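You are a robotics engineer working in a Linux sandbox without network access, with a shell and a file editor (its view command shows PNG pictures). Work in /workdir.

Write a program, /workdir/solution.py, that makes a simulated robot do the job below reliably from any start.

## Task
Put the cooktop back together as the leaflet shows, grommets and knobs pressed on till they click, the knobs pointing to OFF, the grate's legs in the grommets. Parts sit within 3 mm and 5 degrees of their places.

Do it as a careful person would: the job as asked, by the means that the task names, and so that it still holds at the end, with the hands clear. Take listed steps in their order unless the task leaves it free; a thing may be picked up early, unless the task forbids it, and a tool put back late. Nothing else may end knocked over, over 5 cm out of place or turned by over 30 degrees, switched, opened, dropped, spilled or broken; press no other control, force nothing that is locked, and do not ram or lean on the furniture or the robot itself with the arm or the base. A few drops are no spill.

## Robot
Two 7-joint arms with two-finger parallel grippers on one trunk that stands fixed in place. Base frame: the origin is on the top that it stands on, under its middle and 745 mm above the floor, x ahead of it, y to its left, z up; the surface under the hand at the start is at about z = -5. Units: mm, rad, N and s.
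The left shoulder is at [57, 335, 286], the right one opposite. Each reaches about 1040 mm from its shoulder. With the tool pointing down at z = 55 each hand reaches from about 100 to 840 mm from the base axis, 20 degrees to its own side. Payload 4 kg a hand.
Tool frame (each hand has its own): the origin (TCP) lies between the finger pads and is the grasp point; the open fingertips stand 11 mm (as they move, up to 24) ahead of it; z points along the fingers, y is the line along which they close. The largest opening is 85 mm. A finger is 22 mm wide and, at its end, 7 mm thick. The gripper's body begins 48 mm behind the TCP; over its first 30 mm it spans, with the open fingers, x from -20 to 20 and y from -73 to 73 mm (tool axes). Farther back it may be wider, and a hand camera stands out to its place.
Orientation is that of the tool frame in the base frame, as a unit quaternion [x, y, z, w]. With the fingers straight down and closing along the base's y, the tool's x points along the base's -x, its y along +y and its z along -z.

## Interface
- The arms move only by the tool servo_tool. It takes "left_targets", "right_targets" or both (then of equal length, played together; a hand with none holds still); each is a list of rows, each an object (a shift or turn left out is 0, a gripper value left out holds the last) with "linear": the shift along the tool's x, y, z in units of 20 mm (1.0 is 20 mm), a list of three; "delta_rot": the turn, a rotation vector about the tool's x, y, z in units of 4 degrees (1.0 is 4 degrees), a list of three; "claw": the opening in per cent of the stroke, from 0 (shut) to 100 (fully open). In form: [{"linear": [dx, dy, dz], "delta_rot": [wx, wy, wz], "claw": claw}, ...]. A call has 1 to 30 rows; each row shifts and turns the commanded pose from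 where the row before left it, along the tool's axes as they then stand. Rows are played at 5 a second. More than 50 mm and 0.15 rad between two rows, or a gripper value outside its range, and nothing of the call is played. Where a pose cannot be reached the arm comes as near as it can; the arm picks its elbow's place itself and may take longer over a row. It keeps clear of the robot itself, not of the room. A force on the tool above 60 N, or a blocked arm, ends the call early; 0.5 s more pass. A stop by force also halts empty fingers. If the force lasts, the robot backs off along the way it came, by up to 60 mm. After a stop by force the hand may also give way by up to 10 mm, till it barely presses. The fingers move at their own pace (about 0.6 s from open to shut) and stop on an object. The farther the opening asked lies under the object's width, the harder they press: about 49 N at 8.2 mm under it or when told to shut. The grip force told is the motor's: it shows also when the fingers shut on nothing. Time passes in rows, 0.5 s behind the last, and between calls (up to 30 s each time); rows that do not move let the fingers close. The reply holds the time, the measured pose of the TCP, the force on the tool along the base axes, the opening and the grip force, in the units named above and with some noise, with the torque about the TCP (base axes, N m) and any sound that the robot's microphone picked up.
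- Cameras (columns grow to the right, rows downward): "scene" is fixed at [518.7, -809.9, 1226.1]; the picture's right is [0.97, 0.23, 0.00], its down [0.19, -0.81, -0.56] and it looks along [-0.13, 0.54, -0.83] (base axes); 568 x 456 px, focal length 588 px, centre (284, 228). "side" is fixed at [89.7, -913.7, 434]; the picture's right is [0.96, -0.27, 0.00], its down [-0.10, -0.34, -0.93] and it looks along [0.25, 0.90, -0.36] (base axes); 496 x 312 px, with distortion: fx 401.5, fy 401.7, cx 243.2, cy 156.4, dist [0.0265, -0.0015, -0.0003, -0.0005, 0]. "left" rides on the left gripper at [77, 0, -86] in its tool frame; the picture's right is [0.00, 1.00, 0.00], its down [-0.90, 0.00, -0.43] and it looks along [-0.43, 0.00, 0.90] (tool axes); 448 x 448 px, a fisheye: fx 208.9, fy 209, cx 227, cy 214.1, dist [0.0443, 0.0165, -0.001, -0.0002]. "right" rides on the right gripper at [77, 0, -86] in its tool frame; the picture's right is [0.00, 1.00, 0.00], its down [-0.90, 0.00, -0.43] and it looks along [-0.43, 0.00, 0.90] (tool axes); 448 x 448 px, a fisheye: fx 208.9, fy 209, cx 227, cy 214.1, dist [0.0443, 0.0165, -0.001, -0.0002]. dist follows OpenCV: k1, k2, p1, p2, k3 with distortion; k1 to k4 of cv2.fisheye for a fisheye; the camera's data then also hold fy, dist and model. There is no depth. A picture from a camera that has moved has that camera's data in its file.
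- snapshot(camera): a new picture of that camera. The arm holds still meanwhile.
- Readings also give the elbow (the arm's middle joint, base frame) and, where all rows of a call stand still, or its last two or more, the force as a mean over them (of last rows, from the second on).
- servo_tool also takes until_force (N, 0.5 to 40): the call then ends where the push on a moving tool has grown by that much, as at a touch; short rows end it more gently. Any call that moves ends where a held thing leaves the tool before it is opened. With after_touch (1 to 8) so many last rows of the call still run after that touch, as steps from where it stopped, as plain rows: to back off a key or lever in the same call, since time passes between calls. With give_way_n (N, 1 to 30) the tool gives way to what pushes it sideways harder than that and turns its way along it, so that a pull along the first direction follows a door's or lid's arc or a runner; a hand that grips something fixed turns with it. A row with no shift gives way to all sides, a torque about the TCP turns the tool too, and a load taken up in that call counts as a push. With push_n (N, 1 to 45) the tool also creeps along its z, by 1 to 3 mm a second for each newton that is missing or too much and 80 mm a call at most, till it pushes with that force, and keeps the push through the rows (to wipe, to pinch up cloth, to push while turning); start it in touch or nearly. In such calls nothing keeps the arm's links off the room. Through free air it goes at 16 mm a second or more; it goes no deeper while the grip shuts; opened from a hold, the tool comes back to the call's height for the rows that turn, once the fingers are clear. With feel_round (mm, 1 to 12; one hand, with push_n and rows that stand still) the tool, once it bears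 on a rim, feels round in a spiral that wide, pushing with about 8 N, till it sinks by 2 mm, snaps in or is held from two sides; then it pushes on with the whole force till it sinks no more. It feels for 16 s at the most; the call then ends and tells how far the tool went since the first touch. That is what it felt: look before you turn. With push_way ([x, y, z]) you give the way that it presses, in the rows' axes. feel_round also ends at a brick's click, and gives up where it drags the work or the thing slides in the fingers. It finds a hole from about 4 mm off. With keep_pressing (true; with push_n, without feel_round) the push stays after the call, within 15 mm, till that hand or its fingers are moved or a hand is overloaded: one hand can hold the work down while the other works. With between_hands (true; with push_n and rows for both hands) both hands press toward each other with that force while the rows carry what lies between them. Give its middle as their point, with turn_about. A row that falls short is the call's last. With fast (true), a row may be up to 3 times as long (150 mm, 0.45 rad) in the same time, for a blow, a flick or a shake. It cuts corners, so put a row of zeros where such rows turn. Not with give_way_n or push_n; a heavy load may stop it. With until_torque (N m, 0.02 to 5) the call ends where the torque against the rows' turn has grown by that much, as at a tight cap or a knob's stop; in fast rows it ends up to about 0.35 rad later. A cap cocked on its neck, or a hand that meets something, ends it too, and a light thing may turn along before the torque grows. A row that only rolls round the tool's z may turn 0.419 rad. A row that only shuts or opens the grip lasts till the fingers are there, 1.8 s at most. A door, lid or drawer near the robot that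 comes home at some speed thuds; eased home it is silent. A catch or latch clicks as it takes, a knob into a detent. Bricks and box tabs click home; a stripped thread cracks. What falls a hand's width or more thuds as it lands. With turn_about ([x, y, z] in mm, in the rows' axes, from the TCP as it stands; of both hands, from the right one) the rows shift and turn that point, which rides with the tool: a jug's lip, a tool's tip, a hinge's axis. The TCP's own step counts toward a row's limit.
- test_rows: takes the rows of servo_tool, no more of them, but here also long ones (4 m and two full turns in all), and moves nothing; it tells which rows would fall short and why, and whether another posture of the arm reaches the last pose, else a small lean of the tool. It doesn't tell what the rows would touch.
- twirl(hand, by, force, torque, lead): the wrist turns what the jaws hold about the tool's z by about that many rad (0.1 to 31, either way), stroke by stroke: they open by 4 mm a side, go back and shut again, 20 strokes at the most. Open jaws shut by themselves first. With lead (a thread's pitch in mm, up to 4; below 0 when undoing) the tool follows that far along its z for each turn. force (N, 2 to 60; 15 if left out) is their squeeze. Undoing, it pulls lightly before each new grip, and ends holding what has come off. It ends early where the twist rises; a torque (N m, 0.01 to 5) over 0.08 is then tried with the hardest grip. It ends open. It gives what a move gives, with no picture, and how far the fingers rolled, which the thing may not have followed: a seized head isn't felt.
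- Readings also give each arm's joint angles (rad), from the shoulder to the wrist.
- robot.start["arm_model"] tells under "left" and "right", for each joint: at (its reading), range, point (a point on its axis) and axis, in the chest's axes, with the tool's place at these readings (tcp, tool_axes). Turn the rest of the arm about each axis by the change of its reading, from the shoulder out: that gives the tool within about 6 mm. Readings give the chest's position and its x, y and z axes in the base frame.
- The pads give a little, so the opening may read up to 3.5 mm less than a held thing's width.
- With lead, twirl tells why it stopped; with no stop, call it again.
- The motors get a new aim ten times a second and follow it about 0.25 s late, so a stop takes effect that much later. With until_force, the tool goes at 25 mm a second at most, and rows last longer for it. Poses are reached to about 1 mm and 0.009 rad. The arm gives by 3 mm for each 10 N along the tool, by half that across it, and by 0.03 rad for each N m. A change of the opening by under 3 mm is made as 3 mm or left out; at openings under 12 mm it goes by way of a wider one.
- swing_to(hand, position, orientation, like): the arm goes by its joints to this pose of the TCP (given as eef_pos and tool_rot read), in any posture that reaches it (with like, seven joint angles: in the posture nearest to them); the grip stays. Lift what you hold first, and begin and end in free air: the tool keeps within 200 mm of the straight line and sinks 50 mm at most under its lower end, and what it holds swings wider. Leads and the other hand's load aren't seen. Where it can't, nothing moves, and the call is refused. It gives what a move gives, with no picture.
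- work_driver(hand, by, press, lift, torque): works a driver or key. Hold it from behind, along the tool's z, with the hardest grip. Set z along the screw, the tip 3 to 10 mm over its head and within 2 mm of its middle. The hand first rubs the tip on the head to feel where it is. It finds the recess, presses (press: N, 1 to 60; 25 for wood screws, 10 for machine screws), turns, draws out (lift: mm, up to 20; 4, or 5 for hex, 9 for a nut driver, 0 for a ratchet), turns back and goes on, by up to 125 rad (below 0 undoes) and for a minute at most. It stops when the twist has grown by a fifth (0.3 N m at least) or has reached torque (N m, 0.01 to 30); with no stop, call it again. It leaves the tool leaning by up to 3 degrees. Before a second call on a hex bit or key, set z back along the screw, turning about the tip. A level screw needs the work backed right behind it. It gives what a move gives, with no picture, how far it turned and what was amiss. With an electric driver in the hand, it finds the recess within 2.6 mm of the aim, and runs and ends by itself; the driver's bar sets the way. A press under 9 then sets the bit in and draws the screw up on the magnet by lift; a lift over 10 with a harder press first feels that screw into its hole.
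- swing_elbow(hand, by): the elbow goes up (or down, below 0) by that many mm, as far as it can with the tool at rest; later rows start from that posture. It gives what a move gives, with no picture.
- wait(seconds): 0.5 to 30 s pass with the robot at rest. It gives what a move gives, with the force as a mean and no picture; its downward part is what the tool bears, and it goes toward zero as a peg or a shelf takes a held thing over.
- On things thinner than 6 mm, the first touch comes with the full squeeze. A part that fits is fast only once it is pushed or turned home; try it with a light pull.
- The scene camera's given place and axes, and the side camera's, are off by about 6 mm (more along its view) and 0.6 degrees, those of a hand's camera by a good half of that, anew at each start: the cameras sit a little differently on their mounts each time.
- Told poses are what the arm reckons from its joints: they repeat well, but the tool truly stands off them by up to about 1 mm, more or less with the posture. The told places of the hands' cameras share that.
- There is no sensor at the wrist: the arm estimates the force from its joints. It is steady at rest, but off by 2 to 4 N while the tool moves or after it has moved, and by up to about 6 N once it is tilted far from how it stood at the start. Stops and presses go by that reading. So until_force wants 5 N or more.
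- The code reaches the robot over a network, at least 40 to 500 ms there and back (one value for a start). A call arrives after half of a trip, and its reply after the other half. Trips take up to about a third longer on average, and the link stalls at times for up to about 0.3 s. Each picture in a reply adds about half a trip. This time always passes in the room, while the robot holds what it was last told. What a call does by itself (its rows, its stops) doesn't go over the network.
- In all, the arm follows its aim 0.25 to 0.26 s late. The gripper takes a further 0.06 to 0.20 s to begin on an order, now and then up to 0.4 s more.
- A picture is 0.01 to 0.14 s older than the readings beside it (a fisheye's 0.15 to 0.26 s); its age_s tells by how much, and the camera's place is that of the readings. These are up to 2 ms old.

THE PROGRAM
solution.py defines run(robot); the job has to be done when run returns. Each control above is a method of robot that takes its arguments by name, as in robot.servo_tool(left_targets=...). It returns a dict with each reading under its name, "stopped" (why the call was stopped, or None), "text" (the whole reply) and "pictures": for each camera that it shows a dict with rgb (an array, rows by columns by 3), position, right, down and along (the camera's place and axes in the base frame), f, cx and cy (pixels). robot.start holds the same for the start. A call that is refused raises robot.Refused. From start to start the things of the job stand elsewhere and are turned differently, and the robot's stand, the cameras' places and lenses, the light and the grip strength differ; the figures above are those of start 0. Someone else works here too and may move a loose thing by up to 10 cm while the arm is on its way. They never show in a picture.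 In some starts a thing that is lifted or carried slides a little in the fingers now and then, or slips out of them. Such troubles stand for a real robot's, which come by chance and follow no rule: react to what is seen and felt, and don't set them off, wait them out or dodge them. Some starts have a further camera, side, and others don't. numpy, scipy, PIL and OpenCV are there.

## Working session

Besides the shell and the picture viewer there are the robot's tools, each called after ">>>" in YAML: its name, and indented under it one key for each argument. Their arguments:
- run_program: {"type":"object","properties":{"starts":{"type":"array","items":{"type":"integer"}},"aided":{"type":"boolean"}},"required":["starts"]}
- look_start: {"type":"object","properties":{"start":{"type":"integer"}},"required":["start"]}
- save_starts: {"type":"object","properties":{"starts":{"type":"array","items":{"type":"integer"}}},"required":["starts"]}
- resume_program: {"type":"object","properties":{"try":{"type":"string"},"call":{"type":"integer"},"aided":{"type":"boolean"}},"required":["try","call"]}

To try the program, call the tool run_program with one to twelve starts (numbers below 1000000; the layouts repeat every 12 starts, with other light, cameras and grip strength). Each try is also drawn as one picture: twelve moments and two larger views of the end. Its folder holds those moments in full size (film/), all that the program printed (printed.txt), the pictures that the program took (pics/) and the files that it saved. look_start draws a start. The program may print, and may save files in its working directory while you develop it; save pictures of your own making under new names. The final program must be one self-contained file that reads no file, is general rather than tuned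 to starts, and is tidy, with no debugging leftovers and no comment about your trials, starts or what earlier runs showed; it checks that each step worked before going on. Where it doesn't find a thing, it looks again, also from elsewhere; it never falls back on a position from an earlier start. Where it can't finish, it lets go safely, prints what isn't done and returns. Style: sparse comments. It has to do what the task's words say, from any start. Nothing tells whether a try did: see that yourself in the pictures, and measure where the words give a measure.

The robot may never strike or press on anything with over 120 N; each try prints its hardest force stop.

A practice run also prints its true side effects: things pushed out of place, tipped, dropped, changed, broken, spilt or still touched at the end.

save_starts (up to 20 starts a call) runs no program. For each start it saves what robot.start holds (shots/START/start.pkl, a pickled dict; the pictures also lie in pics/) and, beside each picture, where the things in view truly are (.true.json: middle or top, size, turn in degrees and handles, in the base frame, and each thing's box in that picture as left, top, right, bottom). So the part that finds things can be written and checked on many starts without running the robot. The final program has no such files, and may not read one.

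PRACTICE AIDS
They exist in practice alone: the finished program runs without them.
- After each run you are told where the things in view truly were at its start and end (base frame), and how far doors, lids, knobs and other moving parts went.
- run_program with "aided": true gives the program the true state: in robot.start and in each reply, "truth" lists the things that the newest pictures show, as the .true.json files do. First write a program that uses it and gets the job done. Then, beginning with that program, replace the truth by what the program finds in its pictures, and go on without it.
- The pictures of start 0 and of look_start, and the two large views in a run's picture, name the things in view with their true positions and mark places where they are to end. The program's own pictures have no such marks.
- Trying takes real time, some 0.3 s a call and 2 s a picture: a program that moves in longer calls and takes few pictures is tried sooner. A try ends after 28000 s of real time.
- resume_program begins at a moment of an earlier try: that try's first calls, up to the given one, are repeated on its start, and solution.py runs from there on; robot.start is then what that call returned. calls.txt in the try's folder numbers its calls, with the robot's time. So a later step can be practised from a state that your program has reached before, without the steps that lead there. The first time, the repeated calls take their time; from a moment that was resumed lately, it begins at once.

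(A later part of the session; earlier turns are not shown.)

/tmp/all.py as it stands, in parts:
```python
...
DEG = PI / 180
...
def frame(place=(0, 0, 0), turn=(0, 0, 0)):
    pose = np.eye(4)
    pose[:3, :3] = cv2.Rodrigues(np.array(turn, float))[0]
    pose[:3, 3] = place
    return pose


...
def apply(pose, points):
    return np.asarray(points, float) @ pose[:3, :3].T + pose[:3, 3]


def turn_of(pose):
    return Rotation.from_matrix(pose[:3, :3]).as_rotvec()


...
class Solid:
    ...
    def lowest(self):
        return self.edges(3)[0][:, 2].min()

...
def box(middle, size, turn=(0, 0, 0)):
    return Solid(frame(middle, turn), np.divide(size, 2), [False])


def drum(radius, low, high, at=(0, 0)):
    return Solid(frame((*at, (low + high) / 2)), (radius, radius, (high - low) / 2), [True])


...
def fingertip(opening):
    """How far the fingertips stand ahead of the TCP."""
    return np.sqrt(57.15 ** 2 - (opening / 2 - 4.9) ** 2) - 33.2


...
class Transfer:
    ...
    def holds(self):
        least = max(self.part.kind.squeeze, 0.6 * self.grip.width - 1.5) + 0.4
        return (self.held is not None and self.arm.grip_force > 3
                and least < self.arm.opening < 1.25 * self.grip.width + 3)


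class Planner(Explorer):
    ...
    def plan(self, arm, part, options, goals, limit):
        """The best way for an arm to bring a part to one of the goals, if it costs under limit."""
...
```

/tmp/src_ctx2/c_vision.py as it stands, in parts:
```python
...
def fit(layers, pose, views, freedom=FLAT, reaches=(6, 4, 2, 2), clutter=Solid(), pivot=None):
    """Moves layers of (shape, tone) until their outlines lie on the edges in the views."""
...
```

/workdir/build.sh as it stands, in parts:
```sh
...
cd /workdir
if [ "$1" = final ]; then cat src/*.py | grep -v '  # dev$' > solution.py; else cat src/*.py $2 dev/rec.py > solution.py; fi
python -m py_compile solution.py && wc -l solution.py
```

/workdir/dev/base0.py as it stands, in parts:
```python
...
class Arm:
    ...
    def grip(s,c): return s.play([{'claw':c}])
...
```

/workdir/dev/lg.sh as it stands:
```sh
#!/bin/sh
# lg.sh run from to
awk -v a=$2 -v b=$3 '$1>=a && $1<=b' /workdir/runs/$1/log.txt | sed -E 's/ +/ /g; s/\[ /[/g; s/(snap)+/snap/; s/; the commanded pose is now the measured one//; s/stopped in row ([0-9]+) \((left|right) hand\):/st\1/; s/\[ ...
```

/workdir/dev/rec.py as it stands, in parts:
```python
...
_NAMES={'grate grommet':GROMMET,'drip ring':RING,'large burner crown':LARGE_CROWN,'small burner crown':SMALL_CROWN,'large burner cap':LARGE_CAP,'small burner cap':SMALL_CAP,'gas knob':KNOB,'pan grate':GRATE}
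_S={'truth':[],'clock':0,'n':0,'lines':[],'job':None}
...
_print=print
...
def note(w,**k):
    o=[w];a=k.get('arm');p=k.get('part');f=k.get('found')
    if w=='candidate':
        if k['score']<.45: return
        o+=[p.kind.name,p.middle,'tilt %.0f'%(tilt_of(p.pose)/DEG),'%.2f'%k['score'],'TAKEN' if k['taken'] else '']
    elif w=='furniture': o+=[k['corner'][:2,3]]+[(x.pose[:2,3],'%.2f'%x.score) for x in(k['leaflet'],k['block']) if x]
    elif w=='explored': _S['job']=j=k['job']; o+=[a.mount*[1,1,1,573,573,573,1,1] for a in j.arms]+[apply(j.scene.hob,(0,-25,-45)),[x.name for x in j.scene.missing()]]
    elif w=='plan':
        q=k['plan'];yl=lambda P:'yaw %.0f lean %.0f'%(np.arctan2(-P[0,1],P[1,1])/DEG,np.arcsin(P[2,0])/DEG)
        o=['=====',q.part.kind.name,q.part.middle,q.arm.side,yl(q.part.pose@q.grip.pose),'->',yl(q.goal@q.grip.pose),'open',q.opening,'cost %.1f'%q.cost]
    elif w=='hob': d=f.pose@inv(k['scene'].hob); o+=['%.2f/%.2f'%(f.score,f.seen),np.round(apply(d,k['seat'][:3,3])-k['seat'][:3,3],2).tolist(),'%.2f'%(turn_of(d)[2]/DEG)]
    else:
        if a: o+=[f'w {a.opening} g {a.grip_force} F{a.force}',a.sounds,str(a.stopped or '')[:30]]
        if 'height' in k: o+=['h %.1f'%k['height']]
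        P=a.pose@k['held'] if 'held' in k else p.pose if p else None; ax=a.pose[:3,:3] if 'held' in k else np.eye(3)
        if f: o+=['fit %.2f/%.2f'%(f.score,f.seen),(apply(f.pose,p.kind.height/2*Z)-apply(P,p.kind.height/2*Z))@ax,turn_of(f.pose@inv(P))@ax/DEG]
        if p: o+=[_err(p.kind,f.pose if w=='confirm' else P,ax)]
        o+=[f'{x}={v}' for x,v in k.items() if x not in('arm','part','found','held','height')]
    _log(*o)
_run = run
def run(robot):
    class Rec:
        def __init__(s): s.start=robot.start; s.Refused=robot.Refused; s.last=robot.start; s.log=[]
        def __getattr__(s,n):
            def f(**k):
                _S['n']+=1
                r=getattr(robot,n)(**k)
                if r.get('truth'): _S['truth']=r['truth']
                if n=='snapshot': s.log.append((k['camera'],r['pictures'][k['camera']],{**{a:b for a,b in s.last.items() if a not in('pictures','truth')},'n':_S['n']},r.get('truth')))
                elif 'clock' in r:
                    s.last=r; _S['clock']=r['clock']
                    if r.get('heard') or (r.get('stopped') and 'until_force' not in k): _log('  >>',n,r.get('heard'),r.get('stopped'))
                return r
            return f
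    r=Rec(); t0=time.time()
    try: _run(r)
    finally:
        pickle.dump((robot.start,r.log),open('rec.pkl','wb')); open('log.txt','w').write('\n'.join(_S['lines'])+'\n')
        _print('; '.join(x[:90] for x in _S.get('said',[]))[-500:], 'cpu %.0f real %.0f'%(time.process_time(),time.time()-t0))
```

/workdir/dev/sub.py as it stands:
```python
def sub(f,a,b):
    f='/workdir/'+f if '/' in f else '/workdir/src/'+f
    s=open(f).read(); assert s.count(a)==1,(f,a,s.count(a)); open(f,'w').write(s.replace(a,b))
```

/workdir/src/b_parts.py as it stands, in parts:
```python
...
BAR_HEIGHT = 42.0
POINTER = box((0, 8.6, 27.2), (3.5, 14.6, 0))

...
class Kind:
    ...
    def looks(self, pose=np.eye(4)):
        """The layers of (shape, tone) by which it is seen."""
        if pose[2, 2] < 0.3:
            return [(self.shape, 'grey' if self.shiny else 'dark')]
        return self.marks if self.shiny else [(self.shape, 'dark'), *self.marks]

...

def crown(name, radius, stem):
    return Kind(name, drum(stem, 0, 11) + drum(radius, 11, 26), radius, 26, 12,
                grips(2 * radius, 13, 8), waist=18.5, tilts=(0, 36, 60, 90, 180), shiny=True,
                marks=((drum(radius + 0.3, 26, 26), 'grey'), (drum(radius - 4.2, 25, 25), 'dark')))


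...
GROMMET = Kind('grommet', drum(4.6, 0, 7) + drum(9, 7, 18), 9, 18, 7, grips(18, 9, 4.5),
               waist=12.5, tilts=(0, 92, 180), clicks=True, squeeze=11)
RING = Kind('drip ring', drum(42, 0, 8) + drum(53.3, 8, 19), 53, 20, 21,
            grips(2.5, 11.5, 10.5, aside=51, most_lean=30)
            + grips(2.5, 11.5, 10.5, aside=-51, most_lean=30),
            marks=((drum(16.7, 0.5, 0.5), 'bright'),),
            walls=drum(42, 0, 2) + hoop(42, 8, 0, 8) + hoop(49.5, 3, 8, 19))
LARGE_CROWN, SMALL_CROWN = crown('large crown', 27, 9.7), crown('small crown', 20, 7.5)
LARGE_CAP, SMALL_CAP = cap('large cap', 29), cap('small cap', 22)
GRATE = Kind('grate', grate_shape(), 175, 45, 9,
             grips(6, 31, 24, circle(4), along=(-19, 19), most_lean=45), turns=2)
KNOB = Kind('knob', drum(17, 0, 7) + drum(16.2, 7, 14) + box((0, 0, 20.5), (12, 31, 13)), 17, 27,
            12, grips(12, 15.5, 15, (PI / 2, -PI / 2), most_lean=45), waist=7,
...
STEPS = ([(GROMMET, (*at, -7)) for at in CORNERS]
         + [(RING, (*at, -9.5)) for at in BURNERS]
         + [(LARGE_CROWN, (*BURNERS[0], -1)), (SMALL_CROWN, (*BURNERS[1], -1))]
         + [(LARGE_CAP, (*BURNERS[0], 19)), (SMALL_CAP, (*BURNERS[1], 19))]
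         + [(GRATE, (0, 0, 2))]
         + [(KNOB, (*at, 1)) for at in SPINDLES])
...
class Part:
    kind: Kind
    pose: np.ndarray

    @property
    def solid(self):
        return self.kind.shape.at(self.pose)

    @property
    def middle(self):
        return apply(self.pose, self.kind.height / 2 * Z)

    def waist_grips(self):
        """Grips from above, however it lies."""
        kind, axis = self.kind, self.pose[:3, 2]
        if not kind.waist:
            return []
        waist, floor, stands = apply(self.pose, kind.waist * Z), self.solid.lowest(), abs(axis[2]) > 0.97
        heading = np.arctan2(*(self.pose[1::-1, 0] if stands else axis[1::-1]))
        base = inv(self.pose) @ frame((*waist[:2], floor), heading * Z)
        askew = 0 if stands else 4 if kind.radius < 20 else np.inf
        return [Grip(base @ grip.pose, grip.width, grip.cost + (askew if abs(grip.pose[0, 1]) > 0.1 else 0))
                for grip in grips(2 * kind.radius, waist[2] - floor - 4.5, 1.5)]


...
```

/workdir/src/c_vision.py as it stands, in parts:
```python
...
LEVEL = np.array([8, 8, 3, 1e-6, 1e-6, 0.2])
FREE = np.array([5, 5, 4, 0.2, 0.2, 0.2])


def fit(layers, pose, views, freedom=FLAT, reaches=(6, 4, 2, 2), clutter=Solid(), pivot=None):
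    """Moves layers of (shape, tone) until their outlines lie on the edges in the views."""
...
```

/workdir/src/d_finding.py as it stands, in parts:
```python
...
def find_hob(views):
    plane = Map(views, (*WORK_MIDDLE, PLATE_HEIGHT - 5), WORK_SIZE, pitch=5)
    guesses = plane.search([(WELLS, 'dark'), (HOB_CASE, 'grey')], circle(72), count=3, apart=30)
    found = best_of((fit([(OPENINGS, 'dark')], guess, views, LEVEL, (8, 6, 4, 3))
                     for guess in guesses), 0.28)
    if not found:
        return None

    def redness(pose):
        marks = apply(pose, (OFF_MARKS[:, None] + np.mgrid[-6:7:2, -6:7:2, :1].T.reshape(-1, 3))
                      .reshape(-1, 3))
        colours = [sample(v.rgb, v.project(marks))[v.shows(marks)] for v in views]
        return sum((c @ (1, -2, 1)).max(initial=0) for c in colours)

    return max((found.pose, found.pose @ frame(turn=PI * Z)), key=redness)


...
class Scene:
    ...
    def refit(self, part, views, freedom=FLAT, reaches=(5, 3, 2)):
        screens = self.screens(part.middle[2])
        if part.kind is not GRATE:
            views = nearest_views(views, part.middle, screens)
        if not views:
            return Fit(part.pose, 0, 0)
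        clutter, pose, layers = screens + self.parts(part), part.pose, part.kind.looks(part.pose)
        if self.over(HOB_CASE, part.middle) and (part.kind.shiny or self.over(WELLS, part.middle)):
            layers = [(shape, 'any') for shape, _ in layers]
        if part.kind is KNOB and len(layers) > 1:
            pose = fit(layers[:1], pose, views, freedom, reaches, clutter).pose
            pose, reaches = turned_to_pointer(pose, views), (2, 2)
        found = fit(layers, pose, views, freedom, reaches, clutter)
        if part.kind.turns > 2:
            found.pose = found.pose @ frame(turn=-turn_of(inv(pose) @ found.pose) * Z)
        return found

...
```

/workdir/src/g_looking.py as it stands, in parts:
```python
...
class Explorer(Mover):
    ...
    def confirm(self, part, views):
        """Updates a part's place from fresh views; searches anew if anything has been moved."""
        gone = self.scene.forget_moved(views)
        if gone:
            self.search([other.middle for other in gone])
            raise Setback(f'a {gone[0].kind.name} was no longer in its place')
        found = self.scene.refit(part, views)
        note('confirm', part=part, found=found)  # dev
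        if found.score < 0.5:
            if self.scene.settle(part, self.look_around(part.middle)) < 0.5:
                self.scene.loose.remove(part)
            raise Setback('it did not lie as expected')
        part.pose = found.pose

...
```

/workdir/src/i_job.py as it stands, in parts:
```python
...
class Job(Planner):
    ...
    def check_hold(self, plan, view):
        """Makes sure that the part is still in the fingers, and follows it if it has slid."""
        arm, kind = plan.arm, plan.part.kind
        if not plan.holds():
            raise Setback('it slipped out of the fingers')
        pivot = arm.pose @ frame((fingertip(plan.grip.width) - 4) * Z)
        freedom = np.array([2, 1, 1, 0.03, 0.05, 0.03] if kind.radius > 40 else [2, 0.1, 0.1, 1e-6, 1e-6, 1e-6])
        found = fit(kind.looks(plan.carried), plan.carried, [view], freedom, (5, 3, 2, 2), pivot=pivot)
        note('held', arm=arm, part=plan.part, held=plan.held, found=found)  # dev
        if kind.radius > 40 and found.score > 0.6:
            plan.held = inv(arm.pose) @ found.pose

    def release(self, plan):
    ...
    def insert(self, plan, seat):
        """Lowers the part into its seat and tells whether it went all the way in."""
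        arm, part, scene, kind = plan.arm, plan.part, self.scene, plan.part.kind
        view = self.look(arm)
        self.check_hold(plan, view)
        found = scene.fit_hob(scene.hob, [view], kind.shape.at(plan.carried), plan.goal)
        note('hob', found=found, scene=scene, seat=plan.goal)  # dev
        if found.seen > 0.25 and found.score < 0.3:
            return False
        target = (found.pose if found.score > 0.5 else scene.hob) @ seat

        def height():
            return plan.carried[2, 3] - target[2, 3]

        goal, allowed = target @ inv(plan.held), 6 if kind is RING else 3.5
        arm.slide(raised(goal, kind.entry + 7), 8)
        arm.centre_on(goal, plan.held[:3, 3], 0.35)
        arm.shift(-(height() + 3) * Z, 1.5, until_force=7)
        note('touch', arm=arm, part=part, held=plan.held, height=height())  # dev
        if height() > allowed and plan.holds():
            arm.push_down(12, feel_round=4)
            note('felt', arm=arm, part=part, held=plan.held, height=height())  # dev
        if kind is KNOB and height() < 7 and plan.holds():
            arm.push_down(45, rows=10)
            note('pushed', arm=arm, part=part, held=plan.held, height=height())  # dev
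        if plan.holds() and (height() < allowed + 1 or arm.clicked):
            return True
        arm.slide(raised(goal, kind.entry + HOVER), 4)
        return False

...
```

```bash
cd /workdir/dev && python - <<'EOF'
from sub import sub
sub('b_parts.py',"drum(17, 0, 7) + drum(16.2, 7, 14) + box((0, 0, 20.5), (12, 31, 13)), 17, 27,","drum(18, 0, 7) + drum(17, 7, 13.5) + box((0, 0, 20), (12, 31.4, 14)), 18, 27,")
sub('b_parts.py',"POINTER = box((0, 8.6, 27.2), (3.5, 14.6, 0))","POINTER = box((0, 8.6, 27.4), (2.9, 13.7, 0))")
sub('b_parts.py',"def crown(name, radius, stem):","def crown(name, radius, stem, leaning):")
sub('b_parts.py',"tilts=(0, 36, 60, 90, 180)","tilts=(0, leaning, 60, 90, 180)")
sub('b_parts.py',"crown('large crown', 27, 9.7), crown('small crown', 20, 7.5)","crown('large crown', 27, 9.7, 34), crown('small crown', 20, 7.5, 41)")
sub('d_finding.py',"        if part.kind.turns > 2:\n","        if part.kind.turns > 2 and part.stands:\n")
sub('b_parts.py','''    def waist_grips(self):''','''    @property
    def stands(self):
        return abs(self.pose[2, 2]) > 0.97

    def waist_grips(self):''')
sub('b_parts.py','''        waist, floor, stands = apply(self.pose, kind.waist * Z), self.solid.lowest(), abs(axis[2]) > 0.97
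        heading = np.arctan2(*(self.pose[1::-1, 0] if stands else axis[1::-1]))''','''        waist, floor = apply(self.pose, kind.waist * Z), self.solid.lowest()
        heading = np.arctan2(*(self.pose[1::-1, 0] if self.stands else axis[1::-1]))''')
sub('b_parts.py','askew = 0 if stands else','askew = 0 if self.stands else')
sub('g_looking.py','''        if found.score < 0.5:
            if self.scene.settle''','''        if found.seen < 0.2:
            return
        if found.score < 0.45:
            if self.scene.settle''')
sub('i_job.py','''        pivot = arm.pose @ frame((fingertip(plan.grip.width) - 4) * Z)
        freedom = np.array([2, 1, 1, 0.03, 0.05, 0.03] if kind.radius > 40 else [2, 0.1, 0.1, 1e-6, 1e-6, 1e-6])
        found = fit(kind.looks(plan.carried), plan.carried, [view], freedom, (5, 3, 2, 2), pivot=pivot)
        note('held', arm=arm, part=plan.part, held=plan.held, found=found)  # dev
        if kind.radius > 40 and found.score > 0.6:
            plan.held = inv(arm.pose) @ found.pose
''','''        note('held', arm=arm, part=plan.part, held=plan.held)  # dev
        if kind in (RING, GRATE):
            pivot = arm.pose @ frame((fingertip(plan.grip.width) - 4) * Z)
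            found = fit(kind.looks(), plan.carried, [view], IN_FINGERS, (5, 3, 2, 2), pivot=pivot)
            note('sag', arm=arm, part=plan.part, held=plan.held, found=found)  # dev
            if found.score > 0.6:
                plan.held = inv(arm.pose) @ found.pose
''')
sub('c_vision.py','''FREE = np.array([5, 5, 4, 0.2, 0.2, 0.2])
''','''FREE = np.array([5, 5, 4, 0.2, 0.2, 0.2])
IN_FINGERS = np.array([2, 1, 1, 0.03, 0.05, 0.03])
BARELY = np.array([2, 2, 0.05, 1e-6, 1e-6, 0.002])
''')
sub('d_finding.py','''guess, views,
                   np.array([2, 2, 0.05, 1e-6, 1e-6, 0.002]), (4, 3, 2, 2), clutter, pivot)''','''guess, views,
                   BARELY, (4, 3, 2, 2), clutter, pivot)''')
sub('i_job.py',"found.pose if found.score > 0.5 else scene.hob","found.pose if found.score > 0.8 else scene.hob")
sub('dev/rec.py','''                r=getattr(robot,n)(**k)
''','''                r=_fault(robot,n,k) or getattr(robot,n)(**k)
''')
sub('dev/rec.py','''(r.get('stopped') and 'until_force' not in k)''','''(r.get('stopped') and ('until_force' not in k or 'grown' not in r['stopped']))''')
sub('dev/rec.py','''        q=k['plan'];''','''        _S['plan']=q=k['plan'];_S['when']=_rng.choice(_FAULTS) if _rng.random()<_P(q.part.kind) else None;''')
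sub('dev/rec.py','''_run = run
''','''_rng=np.random.default_rng(0)
_P=globals().get('_P',lambda kind:0); _FAULTS=globals().get('_FAULTS',['swing'])
def _fault(robot,n,k):
    q=_S.get('plan')
    if not q or not _S['when'] or not q.holds() or n!='swing_to': return None
    a=q.arm;last=norm(np.subtract(k['position'],(q.goal@inv(q.held))[:3,3])[:2])<5
    if not last and (_S['when']=='late' or _rng.random()<.5): return None
    d=(np.array(k['position'])-a.pose[:3,3])*(_rng.uniform(.1,1) if _S['when']=='swing' else _rng.uniform(.75,1))@a.pose[:3,:3]
    t=turn_of(inv(a.pose)@frame(turn=Rotation.from_quat(k['orientation']).as_rotvec()))*.5
    m=int(np.clip(max(norm(d)/25,norm(t)/.14)+1,3,30));_S['when']=None;_S['faults']=_S.get('faults',[])+[q.part.kind]
    rows=[{'linear':(d@frame(turn=t*i/m)[:3,:3]/m/20).tolist(),'delta_rot':(t/m/4/DEG).tolist()} for i in range(m)];rows[-2]['claw']=(q.grip.width+10)/.85
    robot.servo_tool(**{a.side+'_targets':rows});r=robot.servo_tool(**{a.side+'_targets':[{'claw':q.part.kind.squeeze/.85}]})
    return {**r,'stopped':'INJECTED'}
def _verdict(job):
    T=_S['all'];bad=[]
    for kind,place in STEPS:
        m=apply(job.scene.hob,np.add(place,kind.height/2*Z));c=[t for t in T if _NAMES.get(t['name']) is kind]
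        t=min(c,key=lambda t:norm(m-t['centre']),default=None)
        if not t or norm(m-t['centre'])>2.8 or t['tilt']>4: bad.append((kind.name,t and t['centre'],t and t['tilt']))
    return bad or 'ALL SEATED'
_run = run
''')
sub('dev/rec.py','''    r=Rec(); t0=time.time()
''','''    r=Rec(); t0=time.time()
    global _rng; _rng=np.random.default_rng(int(abs(sum(robot.start['left_eef_pos'])*10))+int(robot.start['pictures']['left']['rgb'].sum())%9973)
''')
sub('dev/rec.py','''                if r.get('truth'): _S['truth']=r['truth']
''','''                if r.get('truth'): _S['truth']=_S['all']=r['truth']
''')
sub('dev/rec.py','''        _print('; '.join(x[:90] for x in _S.get('said',[]))[-500:], ''','''        if _S.get('all') and _S['job']: _S['all']=robot.snapshot(camera='scene')['truth']; _print(_verdict(_S['job']))
        _print(len(_S.get('said',[]))-1,'setbacks;',_S.get('said',[''])[-1][:70], ''')
EOF
cd ..; cat > dev/faults.py <<'EOF'
_P=lambda kind: 0.0 if _S.get('faults',[]).count(kind)>=1+(kind is GROMMET) else 0.3
_FAULTS=['swing','swing','late']
EOF
./build.sh dev dev/faults.py; for s in 9 23; do n=$(grep -m1 'left the tool' runs/015_start$s/log.txt | awk '{print $1}'); dev/lg.sh 015_start$s $((n-4)) $((n+16)); done;  grep -c 'left the tool' runs/015*/log.txt
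```

```text
1606 solution.py
 217 422 gripped w 4.0 g 47.3 F[-0.8 -0.4 2.1] snap true[0.3 0.3 0.1] tilt 0/0
 219 425 >> servo_tool None st4 the held thing left the tool
 221 426 recover w 0.0 g 41.1 F[-1.4 -2.2 -0.5] snap place=[509. -174.4 75.9]
 233 443 candidate drip ring [509.2 -224.1 8.8] tilt 0 0.89 TAKEN
 233 443 candidate drip ring [233.3 -312.5 8.8] tilt 0 0.58 
 233 443 !! Setback with the drip ring: it slipped out of the fingers.
 233 443 ===== drip ring [509.2 -224.1 8.8] right yaw 105 lean 0 -> yaw 166 lean 0 open 18.5 cost 0.4
 257 467 gripped w 2.7 g 38.1 F[0.4 0.4 0.4] true[-1.8 -0. -1.3] tilt 3/0
 259 470 >> servo_tool None st5 the held thing left the tool
 261 471 recover w 0.0 g 34.2 F[-0.2 1.5 -0.4] place=[242.5 -292.6 84.7]
 274 494 candidate drip ring [226. -336.9 3.2] tilt 0 0.94 TAKEN
 274 494 !! Setback with the drip ring: it slipped out of the fingers.
 274 494 ===== drip ring [226. -336.9 3.2] right yaw -45 lean 15 -> yaw -57 lean 15 open 18.5 cost 1.2
runs/015_start10/log.txt:0
runs/015_start2/log.txt:0
runs/015_start23/log.txt:1
runs/015_start5/log.txt:0
runs/015_start6/log.txt:0
runs/015_start9/log.txt:1
```

>>> run_program:
  starts: [12,13,14,15,16,19,20,22]
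  aided: true

```text
start 12: the program ran to its end; ended at 991 s after 566 calls; force stops 0; side effects: none; picture: runs/016_start12/film.png
truly, at the start (base frame, mm): cooktop middle [307.0, 27.0, 20.0], turned -86.0 degrees; drip ring middle [237.0, -352.0, 1.0], turned 156.0 degrees; large burner crown middle [67.0, -76.0, 4.0], turned -172.0 degrees; large burner cap middle [381.0, -230.0, -2.0], turned -146.0 degrees; drip ring middle [406.0, -376.0, 1.0], turned -52.0 degrees; small burner crown middle [122.0, -221.0, 4.0], turned -73.0 degrees; small burner cap middle [624.0, -294.0, -2.0], turned 116.0 degrees; pan grate middle [379.0, 490.0, 13.0], turned -78.0 degrees; gas knob middle [223.0, 297.0, 4.0], turned 19.0 degrees; gas knob middle [133.0, 247.0, 4.0], turned 17.0 degrees; grate grommet middle [139.0, 135.0, 0.0], turned 159.0 degrees; grate grommet middle [136.0, 347.0, 0.0], turned 87.0 degrees; grate grommet middle [443.0, 232.0, 0.0], turned -64.0 degrees; grate grommet middle [541.0, 250.0, 0.0], turned 63.0 degrees; leaflet middle [609.0, -22.0, 124.0], turned -87.0 degrees; grommet block middle [397.0, 271.0, -3.0], turned -86.0 degrees
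truly, at the end (base frame, mm): cooktop middle [306.0, 27.0, 20.0], turned -87.0 degrees; drip ring middle [326.0, 114.0, 37.0], turned 180.0 degrees; large burner crown middle [326.0, 113.0, 48.0], turned -94.0 degrees; large burner cap middle [326.0, 113.0, 62.0], turned -127.0 degrees; drip ring middle [336.0, -57.0, 37.0], turned -4.0 degrees; small burner crown middle [336.0, -56.0, 48.0], turned -114.0 degrees; small burner cap middle [336.0, -56.0, 62.0], turned 166.0 degrees; pan grate middle [332.0, 29.0, 61.0], turned -87.0 degrees; gas knob middle [214.0, 107.0, 50.0], turned -87.0 degrees; gas knob middle [223.0, -62.0, 50.0], turned -86.0 degrees; grate grommet middle [250.0, 179.0, 38.0], turned -167.0 degrees; grate grommet middle [267.0, -130.0, 38.0], turned -96.0 degrees; grate grommet middle [412.0, -122.0, 38.0], turned -95.0 degrees; grate grommet middle [395.0, 187.0, 38.0], turned 51.0 degrees
ALL SEATED
6 setbacks; The cooktop is assembled. cpu 67 real 935

start 13: the program ran to its end; ended at 1772 s after 1005 calls; force stops 0; side effects: none; picture: runs/016_start13/film.png
truly, at the start (base frame, mm): cooktop middle [344.0, 13.0, 21.0], turned -86.0 degrees; drip ring middle [260.0, -372.0, 2.0], turned 165.0 degrees; large burner crown middle [170.0, -81.0, 5.0], turned -66.0 degrees; large burner cap middle [302.0, -224.0, -1.0], turned 3.0 degrees; drip ring middle [429.0, -269.0, 2.0], turned -113.0 degrees; small burner crown middle [528.0, -451.0, 5.0], turned -167.0 degrees; small burner cap middle [575.0, -300.0, -1.0], turned -123.0 degrees; pan grate middle [391.0, 499.0, 15.0], turned -89.0 degrees; gas knob middle [133.0, 83.0, 6.0], turned 151.0 degrees; gas knob middle [486.0, 124.0, 6.0], turned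 93.0 degrees; grate grommet middle [153.0, 321.0, 1.0], turned 6.0 degrees; grate grommet middle [190.0, 98.0, 1.0], turned -41.0 degrees; grate grommet middle [457.0, 228.0, 1.0], turned 25.0 degrees; grate grommet middle [553.0, 331.0, 1.0], turned 113.0 degrees; grommet block middle [434.0, 257.0, -1.0], turned -86.0 degrees; leaflet middle [622.0, 31.0, 125.0], turned -86.0 degrees
truly, at the end (base frame, mm): cooktop middle [346.0, 15.0, 21.0], turned -86.0 degrees; drip ring middle [378.0, -68.0, 38.0], turned -116.0 degrees; large burner crown middle [364.0, 102.0, 49.0], turned -76.0 degrees; large burner cap middle [365.0, 102.0, 63.0], turned 83.0 degrees; drip ring middle [365.0, 101.0, 38.0], turned -53.0 degrees; small burner crown middle [377.0, -67.0, 49.0], turned -75.0 degrees; small burner cap middle [377.0, -67.0, 63.0], turned -88.0 degrees; pan grate middle [371.0, 17.0, 62.0], turned -86.0 degrees; gas knob middle [208.0, 66.0, 5.0], turned 83.0 degrees; gas knob middle [251.0, 93.0, 52.0], turned -86.0 degrees; grate grommet middle [310.0, -143.0, 39.0], turned 59.0 degrees; grate grommet middle [455.0, -132.0, 39.0], turned 7.0 degrees; grate grommet middle [286.0, 166.0, 39.0], turned 12.0 degrees; grate grommet middle [431.0, 177.0, 39.0], turned 59.0 degrees
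[('grommet', [431.0, 177.0, 39.0], 0), ('grommet', [455.0, -132.0, 39.0], 0), ('grommet', [310.0, -143.0, 39.0], 0), ('drip ring', [378.0, -68.0, 38.0], 0), ('small crown', [377.0, -67.0, 49.0], 0), ('small cap', [377.0, -67.0, 63.0], 0), ('grate', [371.0, 17.0, 62.0], 0), ('knob', [208.0, 66.0, 5.0], 128)]
16 setbacks; Stopped: the knob could not be mounted. Not mounted: knob. cpu 277 real 1644

start 14: the program ran to its end; ended at 1290 s after 675 calls; force stops 0; side effects: none; picture: runs/016_start14/film.png
truly, at the start (base frame, mm): cooktop middle [284.0, 86.0, 23.0], turned -178.0 degrees; drip ring middle [300.0, -299.0, 4.0], turned 106.0 degrees; large burner crown middle [136.0, -162.0, 7.0], turned -76.0 degrees; large burner cap middle [221.0, -117.0, 1.0], turned -101.0 degrees; drip ring middle [472.0, -330.0, 4.0], turned 143.0 degrees; small burner crown middle [455.0, -102.0, 7.0], turned -113.0 degrees; small burner cap middle [496.0, -186.0, 1.0], turned -44.0 degrees; pan grate middle [245.0, 528.0, 17.0], turned -17.0 degrees; gas knob middle [214.0, 339.0, 8.0], turned 106.0 degrees; gas knob middle [264.0, 250.0, 8.0], turned -14.0 degrees; grate grommet middle [141.0, 249.0, 3.0], turned -81.0 degrees; grate grommet middle [389.0, 295.0, 3.0], turned 8.0 degrees; grate grommet middle [505.0, 456.0, 3.0], turned 88.0 degrees; grate grommet middle [507.0, 411.0, 3.0], turned 69.0 degrees; grommet block middle [420.0, 355.0, 1.0], turned -89.0 degrees; leaflet middle [610.0, 117.0, 127.0], turned -89.0 degrees
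truly, at the end (base frame, mm): cooktop middle [284.0, 86.0, 23.0], turned -178.0 degrees; drip ring middle [370.0, 64.0, 40.0], turned 137.0 degrees; large burner crown middle [370.0, 64.0, 51.0], turned -164.0 degrees; large burner cap middle [370.0, 64.0, 65.0], turned -99.0 degrees; drip ring middle [200.0, 57.0, 40.0], turned -155.0 degrees; small burner crown middle [200.0, 59.0, 51.0], turned -80.0 degrees; small burner cap middle [200.0, 59.0, 65.0], turned 2.0 degrees; pan grate middle [286.0, 61.0, 64.0], turned -178.0 degrees; gas knob middle [197.0, 172.0, 54.0], turned -179.0 degrees; gas knob middle [367.0, 177.0, 54.0], turned -178.0 degrees; grate grommet middle [438.0, 139.0, 42.0], turned -91.0 degrees; grate grommet middle [442.0, -6.0, 42.0], turned -36.0 degrees; grate grommet middle [133.0, -16.0, 42.0], turned -1.0 degrees; grate grommet middle [128.0, 129.0, 42.0], turned -51.0 degrees
ALL SEATED
5 setbacks; The cooktop is assembled. cpu 80 real 1249

start 15: the program ran to its end; ended at 1489 s after 813 calls; force stops 1, the hardest at 60 N; side effects: none; picture: runs/016_start15/film.png
truly, at the start (base frame, mm): cooktop middle [346.0, 219.0, 25.0], turned -96.0 degrees; drip ring middle [163.0, -184.0, 6.0], turned 121.0 degrees; large burner crown middle [152.0, 76.0, 9.0], turned -16.0 degrees; large burner cap middle [456.0, -79.0, 3.0], turned -36.0 degrees; drip ring middle [501.0, -226.0, 6.0], turned 138.0 degrees; small burner crown middle [618.0, -38.0, 9.0], turned 31.0 degrees; small burner cap middle [354.0, -39.0, 3.0], turned -10.0 degrees; pan grate middle [253.0, 633.0, 18.0], turned 167.0 degrees; gas knob middle [172.0, 197.0, 9.0], turned -5.0 degrees; gas knob middle [486.0, 544.0, 9.0],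 turned -168.0 degrees; grate grommet middle [163.0, 441.0, 5.0], turned 34.0 degrees; grate grommet middle [145.0, 398.0, 5.0], turned 24.0 degrees; grate grommet middle [603.0, 552.0, 5.0], turned 87.0 degrees; grate grommet middle [545.0, 533.0, 5.0], turned -175.0 degrees; grommet block middle [429.0, 465.0, 2.0], turned -89.0 degrees; leaflet middle [614.0, 223.0, 128.0], turned -91.0 degrees
truly, at the end (base frame, mm): cooktop middle [346.0, 219.0, 25.0], turned -97.0 degrees; drip ring middle [380.0, 299.0, 42.0], turned -171.0 degrees; large burner crown middle [341.0, 124.0, 62.0], turned -95.0 degrees; large burner cap middle [456.0, -79.0, 3.0], turned -36.0 degrees; drip ring middle [360.0, 132.0, 42.0], turned 85.0 degrees; small burner crown middle [618.0, -38.0, 9.0], turned 31.0 degrees; small burner cap middle [354.0, -39.0, 3.0], turned -10.0 degrees; pan grate middle [253.0, 633.0, 18.0], turned 167.0 degrees; gas knob middle [172.0, 197.0, 9.0], turned -5.0 degrees; gas knob middle [486.0, 544.0, 9.0], turned -168.0 degrees; grate grommet middle [425.0, 54.0, 43.0], turned 16.0 degrees; grate grommet middle [317.0, 378.0, 43.0], turned -22.0 degrees; grate grommet middle [281.0, 71.0, 43.0], turned -177.0 degrees; grate grommet middle [461.0, 362.0, 43.0], turned 161.0 degrees
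[('large crown', [341.0, 124.0, 62.0], 90), ('small crown', [618.0, -38.0, 9.0], 0), ('large cap', [456.0, -79.0, 3.0], 0), ('small cap', [354.0, -39.0, 3.0], 0), ('grate', [253.0, 633.0, 18.0], 0), ('knob', [172.0, 197.0, 9.0], 0), ('knob', [172.0, 197.0, 9.0], 0)]
11 setbacks; Stopped: the large crown could not be mounted. Not mounted: large crow cpu 105 real 1223

start 16: the program ran to its end; ended at 1407 s after 812 calls; force stops 0; side effects: none; picture: runs/016_start16/film.png
truly, at the start (base frame, mm): cooktop middle [344.0, 133.0, 23.0], turned -100.0 degrees; drip ring middle [137.0, -165.0, 4.0], turned -92.0 degrees; large burner crown middle [257.0, -231.0, 7.0], turned 122.0 degrees; large burner cap middle [114.0, 45.0, 1.0], turned 35.0 degrees; drip ring middle [477.0, -300.0, 4.0], turned 42.0 degrees; small burner crown middle [572.0, -161.0, 7.0], turned 165.0 degrees; small burner cap middle [280.0, -105.0, 1.0], turned 54.0 degrees; pan grate middle [537.0, 625.0, 16.0], turned -148.0 degrees; gas knob middle [134.0, 183.0, 7.0], turned -37.0 degrees; gas knob middle [266.0, 428.0, 7.0], turned 127.0 degrees; grate grommet middle [499.0, 355.0, 3.0], turned 58.0 degrees; grate grommet middle [312.0, 541.0, 3.0], turned -41.0 degrees; grate grommet middle [607.0, 417.0, 3.0], turned -142.0 degrees; grate grommet middle [395.0, 352.0, 3.0], turned 97.0 degrees; grommet block middle [470.0, 400.0, 0.0], turned -95.0 degrees; leaflet middle [640.0, 139.0, 126.0], turned -95.0 degrees
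truly, at the end (base frame, mm): cooktop middle [344.0, 133.0, 23.0], turned -100.0 degrees; drip ring middle [383.0, 211.0, 40.0], turned 43.0 degrees; large burner crown middle [373.0, 172.0, 58.0], turned -138.0 degrees; large burner cap middle [114.0, 45.0, 1.0], turned 35.0 degrees; drip ring middle [353.0, 45.0, 40.0], turned 91.0 degrees; small burner crown middle [572.0, -161.0, 7.0], turned 165.0 degrees; small burner cap middle [280.0, -105.0, 1.0], turned 54.0 degrees; pan grate middle [537.0, 625.0, 16.0], turned -148.0 degrees; gas knob middle [134.0, 183.0, 7.0], turned -37.0 degrees; gas knob middle [266.0, 428.0, 7.0], turned 127.0 degrees; grate grommet middle [412.0, -37.0, 41.0], turned 54.0 degrees; grate grommet middle [269.0, -11.0, 41.0], turned -126.0 degrees; grate grommet middle [325.0, 294.0, 41.0], turned -120.0 degrees; grate grommet middle [468.0, 268.0, 41.0], turned 86.0 degrees
[('large crown', [373.0, 172.0, 58.0], 35), ('small crown', [572.0, -161.0, 7.0], 0), ('large cap', [114.0, 45.0, 1.0], 0), ('small cap', [280.0, -105.0, 1.0], 0), ('grate', [537.0, 625.0, 16.0], 0), ('knob', [134.0, 183.0, 7.0], 0), ('knob', [134.0, 183.0, 7.0], 0)]
13 setbacks; Stopped: the large crown could not be mounted. Not mounted: large crow cpu 111 real 1155

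start 19: the program ran to its end; ended at 1093 s after 705 calls; force stops 0; side effects: none; picture: runs/016_start19/film.png
truly, at the start (base frame, mm): cooktop middle [343.0, 169.0, 24.0], turned -96.0 degrees; drip ring middle [207.0, -182.0, 5.0], turned 36.0 degrees; large burner crown middle [300.0, -64.0, 8.0], turned 92.0 degrees; large burner cap middle [39.0, 130.0, 2.0], turned -119.0 degrees; drip ring middle [364.0, -239.0, 5.0], turned -17.0 degrees; small burner crown middle [395.0, -80.0, 8.0], turned 149.0 degrees; small burner cap middle [514.0, -148.0, 2.0], turned 153.0 degrees; pan grate middle [575.0, 552.0, 17.0], turned 177.0 degrees; gas knob middle [163.0, 113.0, 8.0], turned 96.0 degrees; gas knob middle [194.0, 358.0, 8.0], turned 24.0 degrees; grate grommet middle [259.0, 521.0, 4.0], turned 17.0 degrees; grate grommet middle [251.0, 601.0, 4.0], turned -135.0 degrees; grate grommet middle [508.0, 433.0, 4.0], turned 83.0 degrees; grate grommet middle [494.0, 215.0, 4.0], turned 22.0 degrees; leaflet middle [625.0, 124.0, 127.0], turned -100.0 degrees; grommet block middle [473.0, 394.0, 1.0], turned -96.0 degrees
truly, at the end (base frame, mm): cooktop middle [343.0, 168.0, 24.0], turned -96.0 degrees; drip ring middle [358.0, 81.0, 41.0], turned 74.0 degrees; large burner crown middle [377.0, 250.0, 52.0], turned 70.0 degrees; large burner cap middle [377.0, 250.0, 66.0], turned -155.0 degrees; drip ring middle [376.0, 251.0, 41.0], turned -49.0 degrees; small burner crown middle [358.0, 81.0, 52.0], turned -156.0 degrees; small burner cap middle [358.0, 82.0, 66.0], turned -174.0 degrees; pan grate middle [368.0, 165.0, 64.0], turned 84.0 degrees; gas knob middle [265.0, 262.0, 54.0], turned -96.0 degrees; gas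 knob middle [246.0, 93.0, 54.0], turned -97.0 degrees; grate grommet middle [457.0, 312.0, 42.0], turned -36.0 degrees; grate grommet middle [279.0, 19.0, 42.0], turned -106.0 degrees; grate grommet middle [312.0, 327.0, 42.0], turned -129.0 degrees; grate grommet middle [423.0, 4.0, 42.0], turned 0.0 degrees
ALL SEATED
7 setbacks; The cooktop is assembled. cpu 77 real 1072

start 20: the program ran to its end; ended at 1295 s after 844 calls; force stops 0; side effects: none; picture: runs/016_start20/film.png
truly, at the start (base frame, mm): cooktop middle [337.0, -38.0, 19.0], turned -79.0 degrees; drip ring middle [220.0, -395.0, 0.0], turned 28.0 degrees; large burner crown middle [358.0, -383.0, 3.0], turned 6.0 degrees; large burner cap middle [157.0, -158.0, -3.0], turned 133.0 degrees; drip ring middle [516.0, -442.0, 0.0], turned 10.0 degrees; small burner crown middle [422.0, -296.0, 3.0], turned 14.0 degrees; small burner cap middle [507.0, -278.0, -3.0], turned -36.0 degrees; pan grate middle [397.0, 437.0, 13.0], turned -174.0 degrees; gas knob middle [126.0, -66.0, 4.0], turned 170.0 degrees; gas knob middle [185.0, 206.0, 4.0], turned -116.0 degrees; grate grommet middle [262.0, 233.0, -1.0], turned -85.0 degrees; grate grommet middle [148.0, 289.0, -1.0], turned -97.0 degrees; grate grommet middle [457.0, 255.0, 5.0], turned -100.0 degrees; grate grommet middle [427.0, 194.0, -1.0], turned 96.0 degrees; leaflet middle [588.0, 7.0, 123.0], turned -84.0 degrees; grommet block middle [435.0, 259.0, -3.0], turned -100.0 degrees
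truly, at the end (base frame, mm): cooktop middle [337.0, -38.0, 19.0], turned -79.0 degrees; drip ring middle [378.0, -117.0, 36.0], turned 52.0 degrees; large burner crown middle [345.0, 50.0, 47.0], turned 78.0 degrees; large burner cap middle [157.0, -158.0, -3.0], turned 133.0 degrees; drip ring middle [345.0, 50.0, 36.0], turned 98.0 degrees; small burner crown middle [389.0, -152.0, 46.0], turned 20.0 degrees; small burner cap middle [507.0, -278.0, -3.0], turned -36.0 degrees; pan grate middle [397.0, 437.0, 13.0], turned -174.0 degrees; gas knob middle [126.0, -66.0, 4.0], turned 170.0 degrees; gas knob middle [185.0, 206.0, 4.0], turned -116.0 degrees; grate grommet middle [260.0, 105.0, 37.0], turned -72.0 degrees; grate grommet middle [320.0, -199.0, 37.0], turned -28.0 degrees; grate grommet middle [463.0, -171.0, 37.0], turned -150.0 degrees; grate grommet middle [403.0, 133.0, 37.0], turned 69.0 degrees
[('small crown', [389.0, -152.0, 46.0], 58), ('large cap', [157.0, -158.0, -3.0], 0), ('small cap', [507.0, -278.0, -3.0], 0), ('grate', [397.0, 437.0, 13.0], 0), ('knob', [126.0, -66.0, 4.0], 0), ('knob', [126.0, -66.0, 4.0], 0)]
13 setbacks; Stopped: the small crown could not be mounted. Not mounted: small crow cpu 121 real 1217

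start 22: the program ran to its end; ended at 1001 s after 618 calls; force stops 1, the hardest at 60 N; side effects: none; picture: runs/016_start22/film.png
truly, at the start (base frame, mm): cooktop middle [330.0, 17.0, 29.0], turned -87.0 degrees; drip ring middle [222.0, -411.0, 10.0], turned -140.0 degrees; large burner crown middle [114.0, -156.0, 13.0], turned 10.0 degrees; large burner cap middle [405.0, -205.0, 7.0], turned -85.0 degrees; drip ring middle [497.0, -431.0, 10.0], turned 53.0 degrees; small burner crown middle [567.0, -252.0, 13.0], turned 52.0 degrees; small burner cap middle [372.0, -324.0, 7.0], turned -152.0 degrees; pan grate middle [321.0, 491.0, 22.0], turned 82.0 degrees; gas knob middle [606.0, 295.0, 13.0], turned -58.0 degrees; gas knob middle [148.0, 15.0, 13.0], turned 18.0 degrees; grate grommet middle [273.0, 286.0, 9.0], turned 53.0 degrees; grate grommet middle [480.0, 99.0, 9.0], turned 143.0 degrees; grate grommet middle [278.0, 235.0, 9.0], turned -68.0 degrees; grate grommet middle [531.0, 319.0, 9.0], turned 142.0 degrees; leaflet middle [614.0, 23.0, 132.0], turned -86.0 degrees; grommet block middle [424.0, 260.0, 6.0], turned -87.0 degrees
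truly, at the end (base frame, mm): cooktop middle [330.0, 17.0, 29.0], turned -87.0 degrees; drip ring middle [351.0, 102.0, 46.0], turned -33.0 degrees; large burner crown middle [351.0, 103.0, 57.0], turned -74.0 degrees; large burner cap middle [351.0, 102.0, 77.0], turned 139.0 degrees; drip ring middle [358.0, -67.0, 46.0], turned 157.0 degrees; small burner crown middle [359.0, -66.0, 57.0], turned 99.0 degrees; small burner cap middle [359.0, -66.0, 71.0], turned -134.0 degrees; pan grate middle [354.0, 18.0, 69.0], turned 92.0 degrees; gas knob middle [245.0, -71.0, 59.0], turned -87.0 degrees; gas knob middle [238.0, 98.0, 59.0], turned -87.0 degrees; grate grommet middle [434.0, -133.0, 47.0], turned -50.0 degrees; grate grommet middle [275.0, 170.0, 47.0], turned 160.0 degrees; grate grommet middle [289.0, -140.0, 47.0], turned -49.0 degrees; grate grommet middle [420.0, 176.0, 47.0], turned 115.0 degrees
[('large cap', [351.0, 102.0, 77.0], 180)]
3 setbacks; The cooktop is assembled. cpu 74 real 972
```

```bash
cd /workdir && f(){ n=$(grep INJECTED runs/016_start$1/log.txt | tail -1 | awk '{print $1}'); echo "--$1"; dev/lg.sh 016_start$1 $n $((n+$2)) 125 | grep -vE ' (hob|held|confirm|recover) ' | head -$3; }; f 13 400 24; f 15 100 9; f 16 100 9; f 20 100 9; f 22 45 9; cat runs/016*/log.txt | grep '>>' | sed -E 's/.*hand\)://; s/[0-9.]+/N/g' | cut -c1-90 | sort | uniq -c | sort -rn | grep -v '>>'
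```

```text
--13
 540 883 candidate knob [208.7 62.4 12.7] tilt 30 0.65 TAKEN
 540 883 !! Setback with the knob: the left arm stopped on its way: INJECTED.
 540 883 ===== knob [485.7 124. 5.5] left yaw 3 lean 0 -> yaw -176 lean 0 open 28 cost 1.7
 554 915 gripped w 12.1 g 40.1 F[2.3 0.4 -0.6] true[0.6 0.4 -0.2] tilt 0/0 yaw -0.6
 569 945 >> servo_tool None st15 the force on the tool changed by as much as was asked; the commanded pose now lies on the ro
 569 945 touch w 12.1 g 39.8 F[2.2 0.2 1.3] st15 h 1.5 true[0.3 0.1 0. ] tilt 0/0 yaw 0.1
 570 947 >> servo_tool snap None
 570 947 pushed w 12.1 g 40.1 F[-2.2 5.9 44.8] snap h -0.0 true[-0.1 -0.3 -0.5] tilt 0/0 yaw 0.1
 575 953 mounted fit 0.79/1.00 [-0.3 0. -0. ] [-0. 0. 0.7] true[0.2 0.1 0.5] tilt 0/0 yaw 0.5
 575 953 ===== knob [208.7 62.4 12.7] left yaw 179 lean -0 -> yaw 131 lean 30 open 52 cost 1.4
 601 994 candidate knob [104.8 355.4 12.7] tilt 30 0.46 
 601 994 candidate knob [251. 93.2 50.5] tilt 0 0.83 
 610 1012 candidate knob [208.2 63.8 9.1] tilt 117 0.48 
 610 1012 candidate knob [250.9 92.9 50.5] tilt 0 0.91 
 619 1027 candidate knob [209.3 59.5 12.7] tilt 30 0.60 
 619 1027 candidate knob [250.5 92.8 50.5] tilt 0 0.88 
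 653 1078 candidate knob [37.4 289.4 12.7] tilt 30 0.56 
 653 1078 candidate knob [209. 63.4 11.4] tilt 110 0.47 
 653 1078 !! Setback with the knob: it did not lie as expected.
 662 1096 candidate knob [209. 61.2 12.7] tilt 30 0.62 
 662 1096 candidate knob [250.9 93.5 50.5] tilt 0 0.95 
 697 1155 candidate knob [211.1 62.9 12.7] tilt 30 0.54 TAKEN
 697 1155 candidate knob [99.8 299.6 9.8] tilt 0 0.52 
 697 1155 candidate knob [98.9 -299. 5.5] tilt 0 0.52 
--15
 540 994 !! Setback with the large crown: the right arm stopped on its way: INJECTED.
 585 1073 !! Setback with the large crown: none was found.
 629 1153 !! Setback with the large crown: none was found.
--16
 427 759 !! Setback with the large crown: the right arm stopped on its way: INJECTED.
 469 833 !! Setback with the large crown: none was found.
 510 903 !! Setback with the large crown: none was found.
--20
 443 690 !! Setback with the small crown: the right arm stopped on its way: INJECTED.
 487 759 !! Setback with the small crown: none was found.
 531 826 !! Setback with the small crown: none was found.
--22
 569 926 >> swing_to None INJECTED
 569 926 !! Setting the knob down on the spot: the left arm stopped on its way: INJECTED
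 570 930 down w 0.0 g 32.2 F[1.6 0.6 1. ] snap true[-49.3 7.5 13.4] tilt 0/0 yaw 2.7
 581 945 candidate knob [573.4 361.2 12.6] tilt 0 0.90 TAKEN
 581 945 ===== knob [573.4 361.2 12.6] left yaw -140 lean 0 -> yaw -178 lean 0 open 28 cost 0.9
 591 964 gripped w 11.9 g 41.0 F[0.8 -0.9 0.8] snap true[-0.1 0.1 -0.2] tilt 0/0 yaw -0.2
 606 986 >> servo_tool None st15 the force on the tool changed by as much as was asked; the commanded pose now lies on the ro
 606 986 touch w 11.9 g 40.9 F[-0.3 -0.9 1.5] st15 h 1.4 true[-0.3 0.2 0. ] tilt 0/0 yaw 0.3
 607 988 >> servo_tool snap None
    106  the force on the tool changed by as much as was asked; the commanded pose now lies on the
      8  it sank and bears again, or is held from two sides; the commanded pose is now the measure
      2  the force on the tool passed its limit at N N (the readings are from after the stop); the
      1  the held thing left the tool; the commanded pose is now the measured one
```

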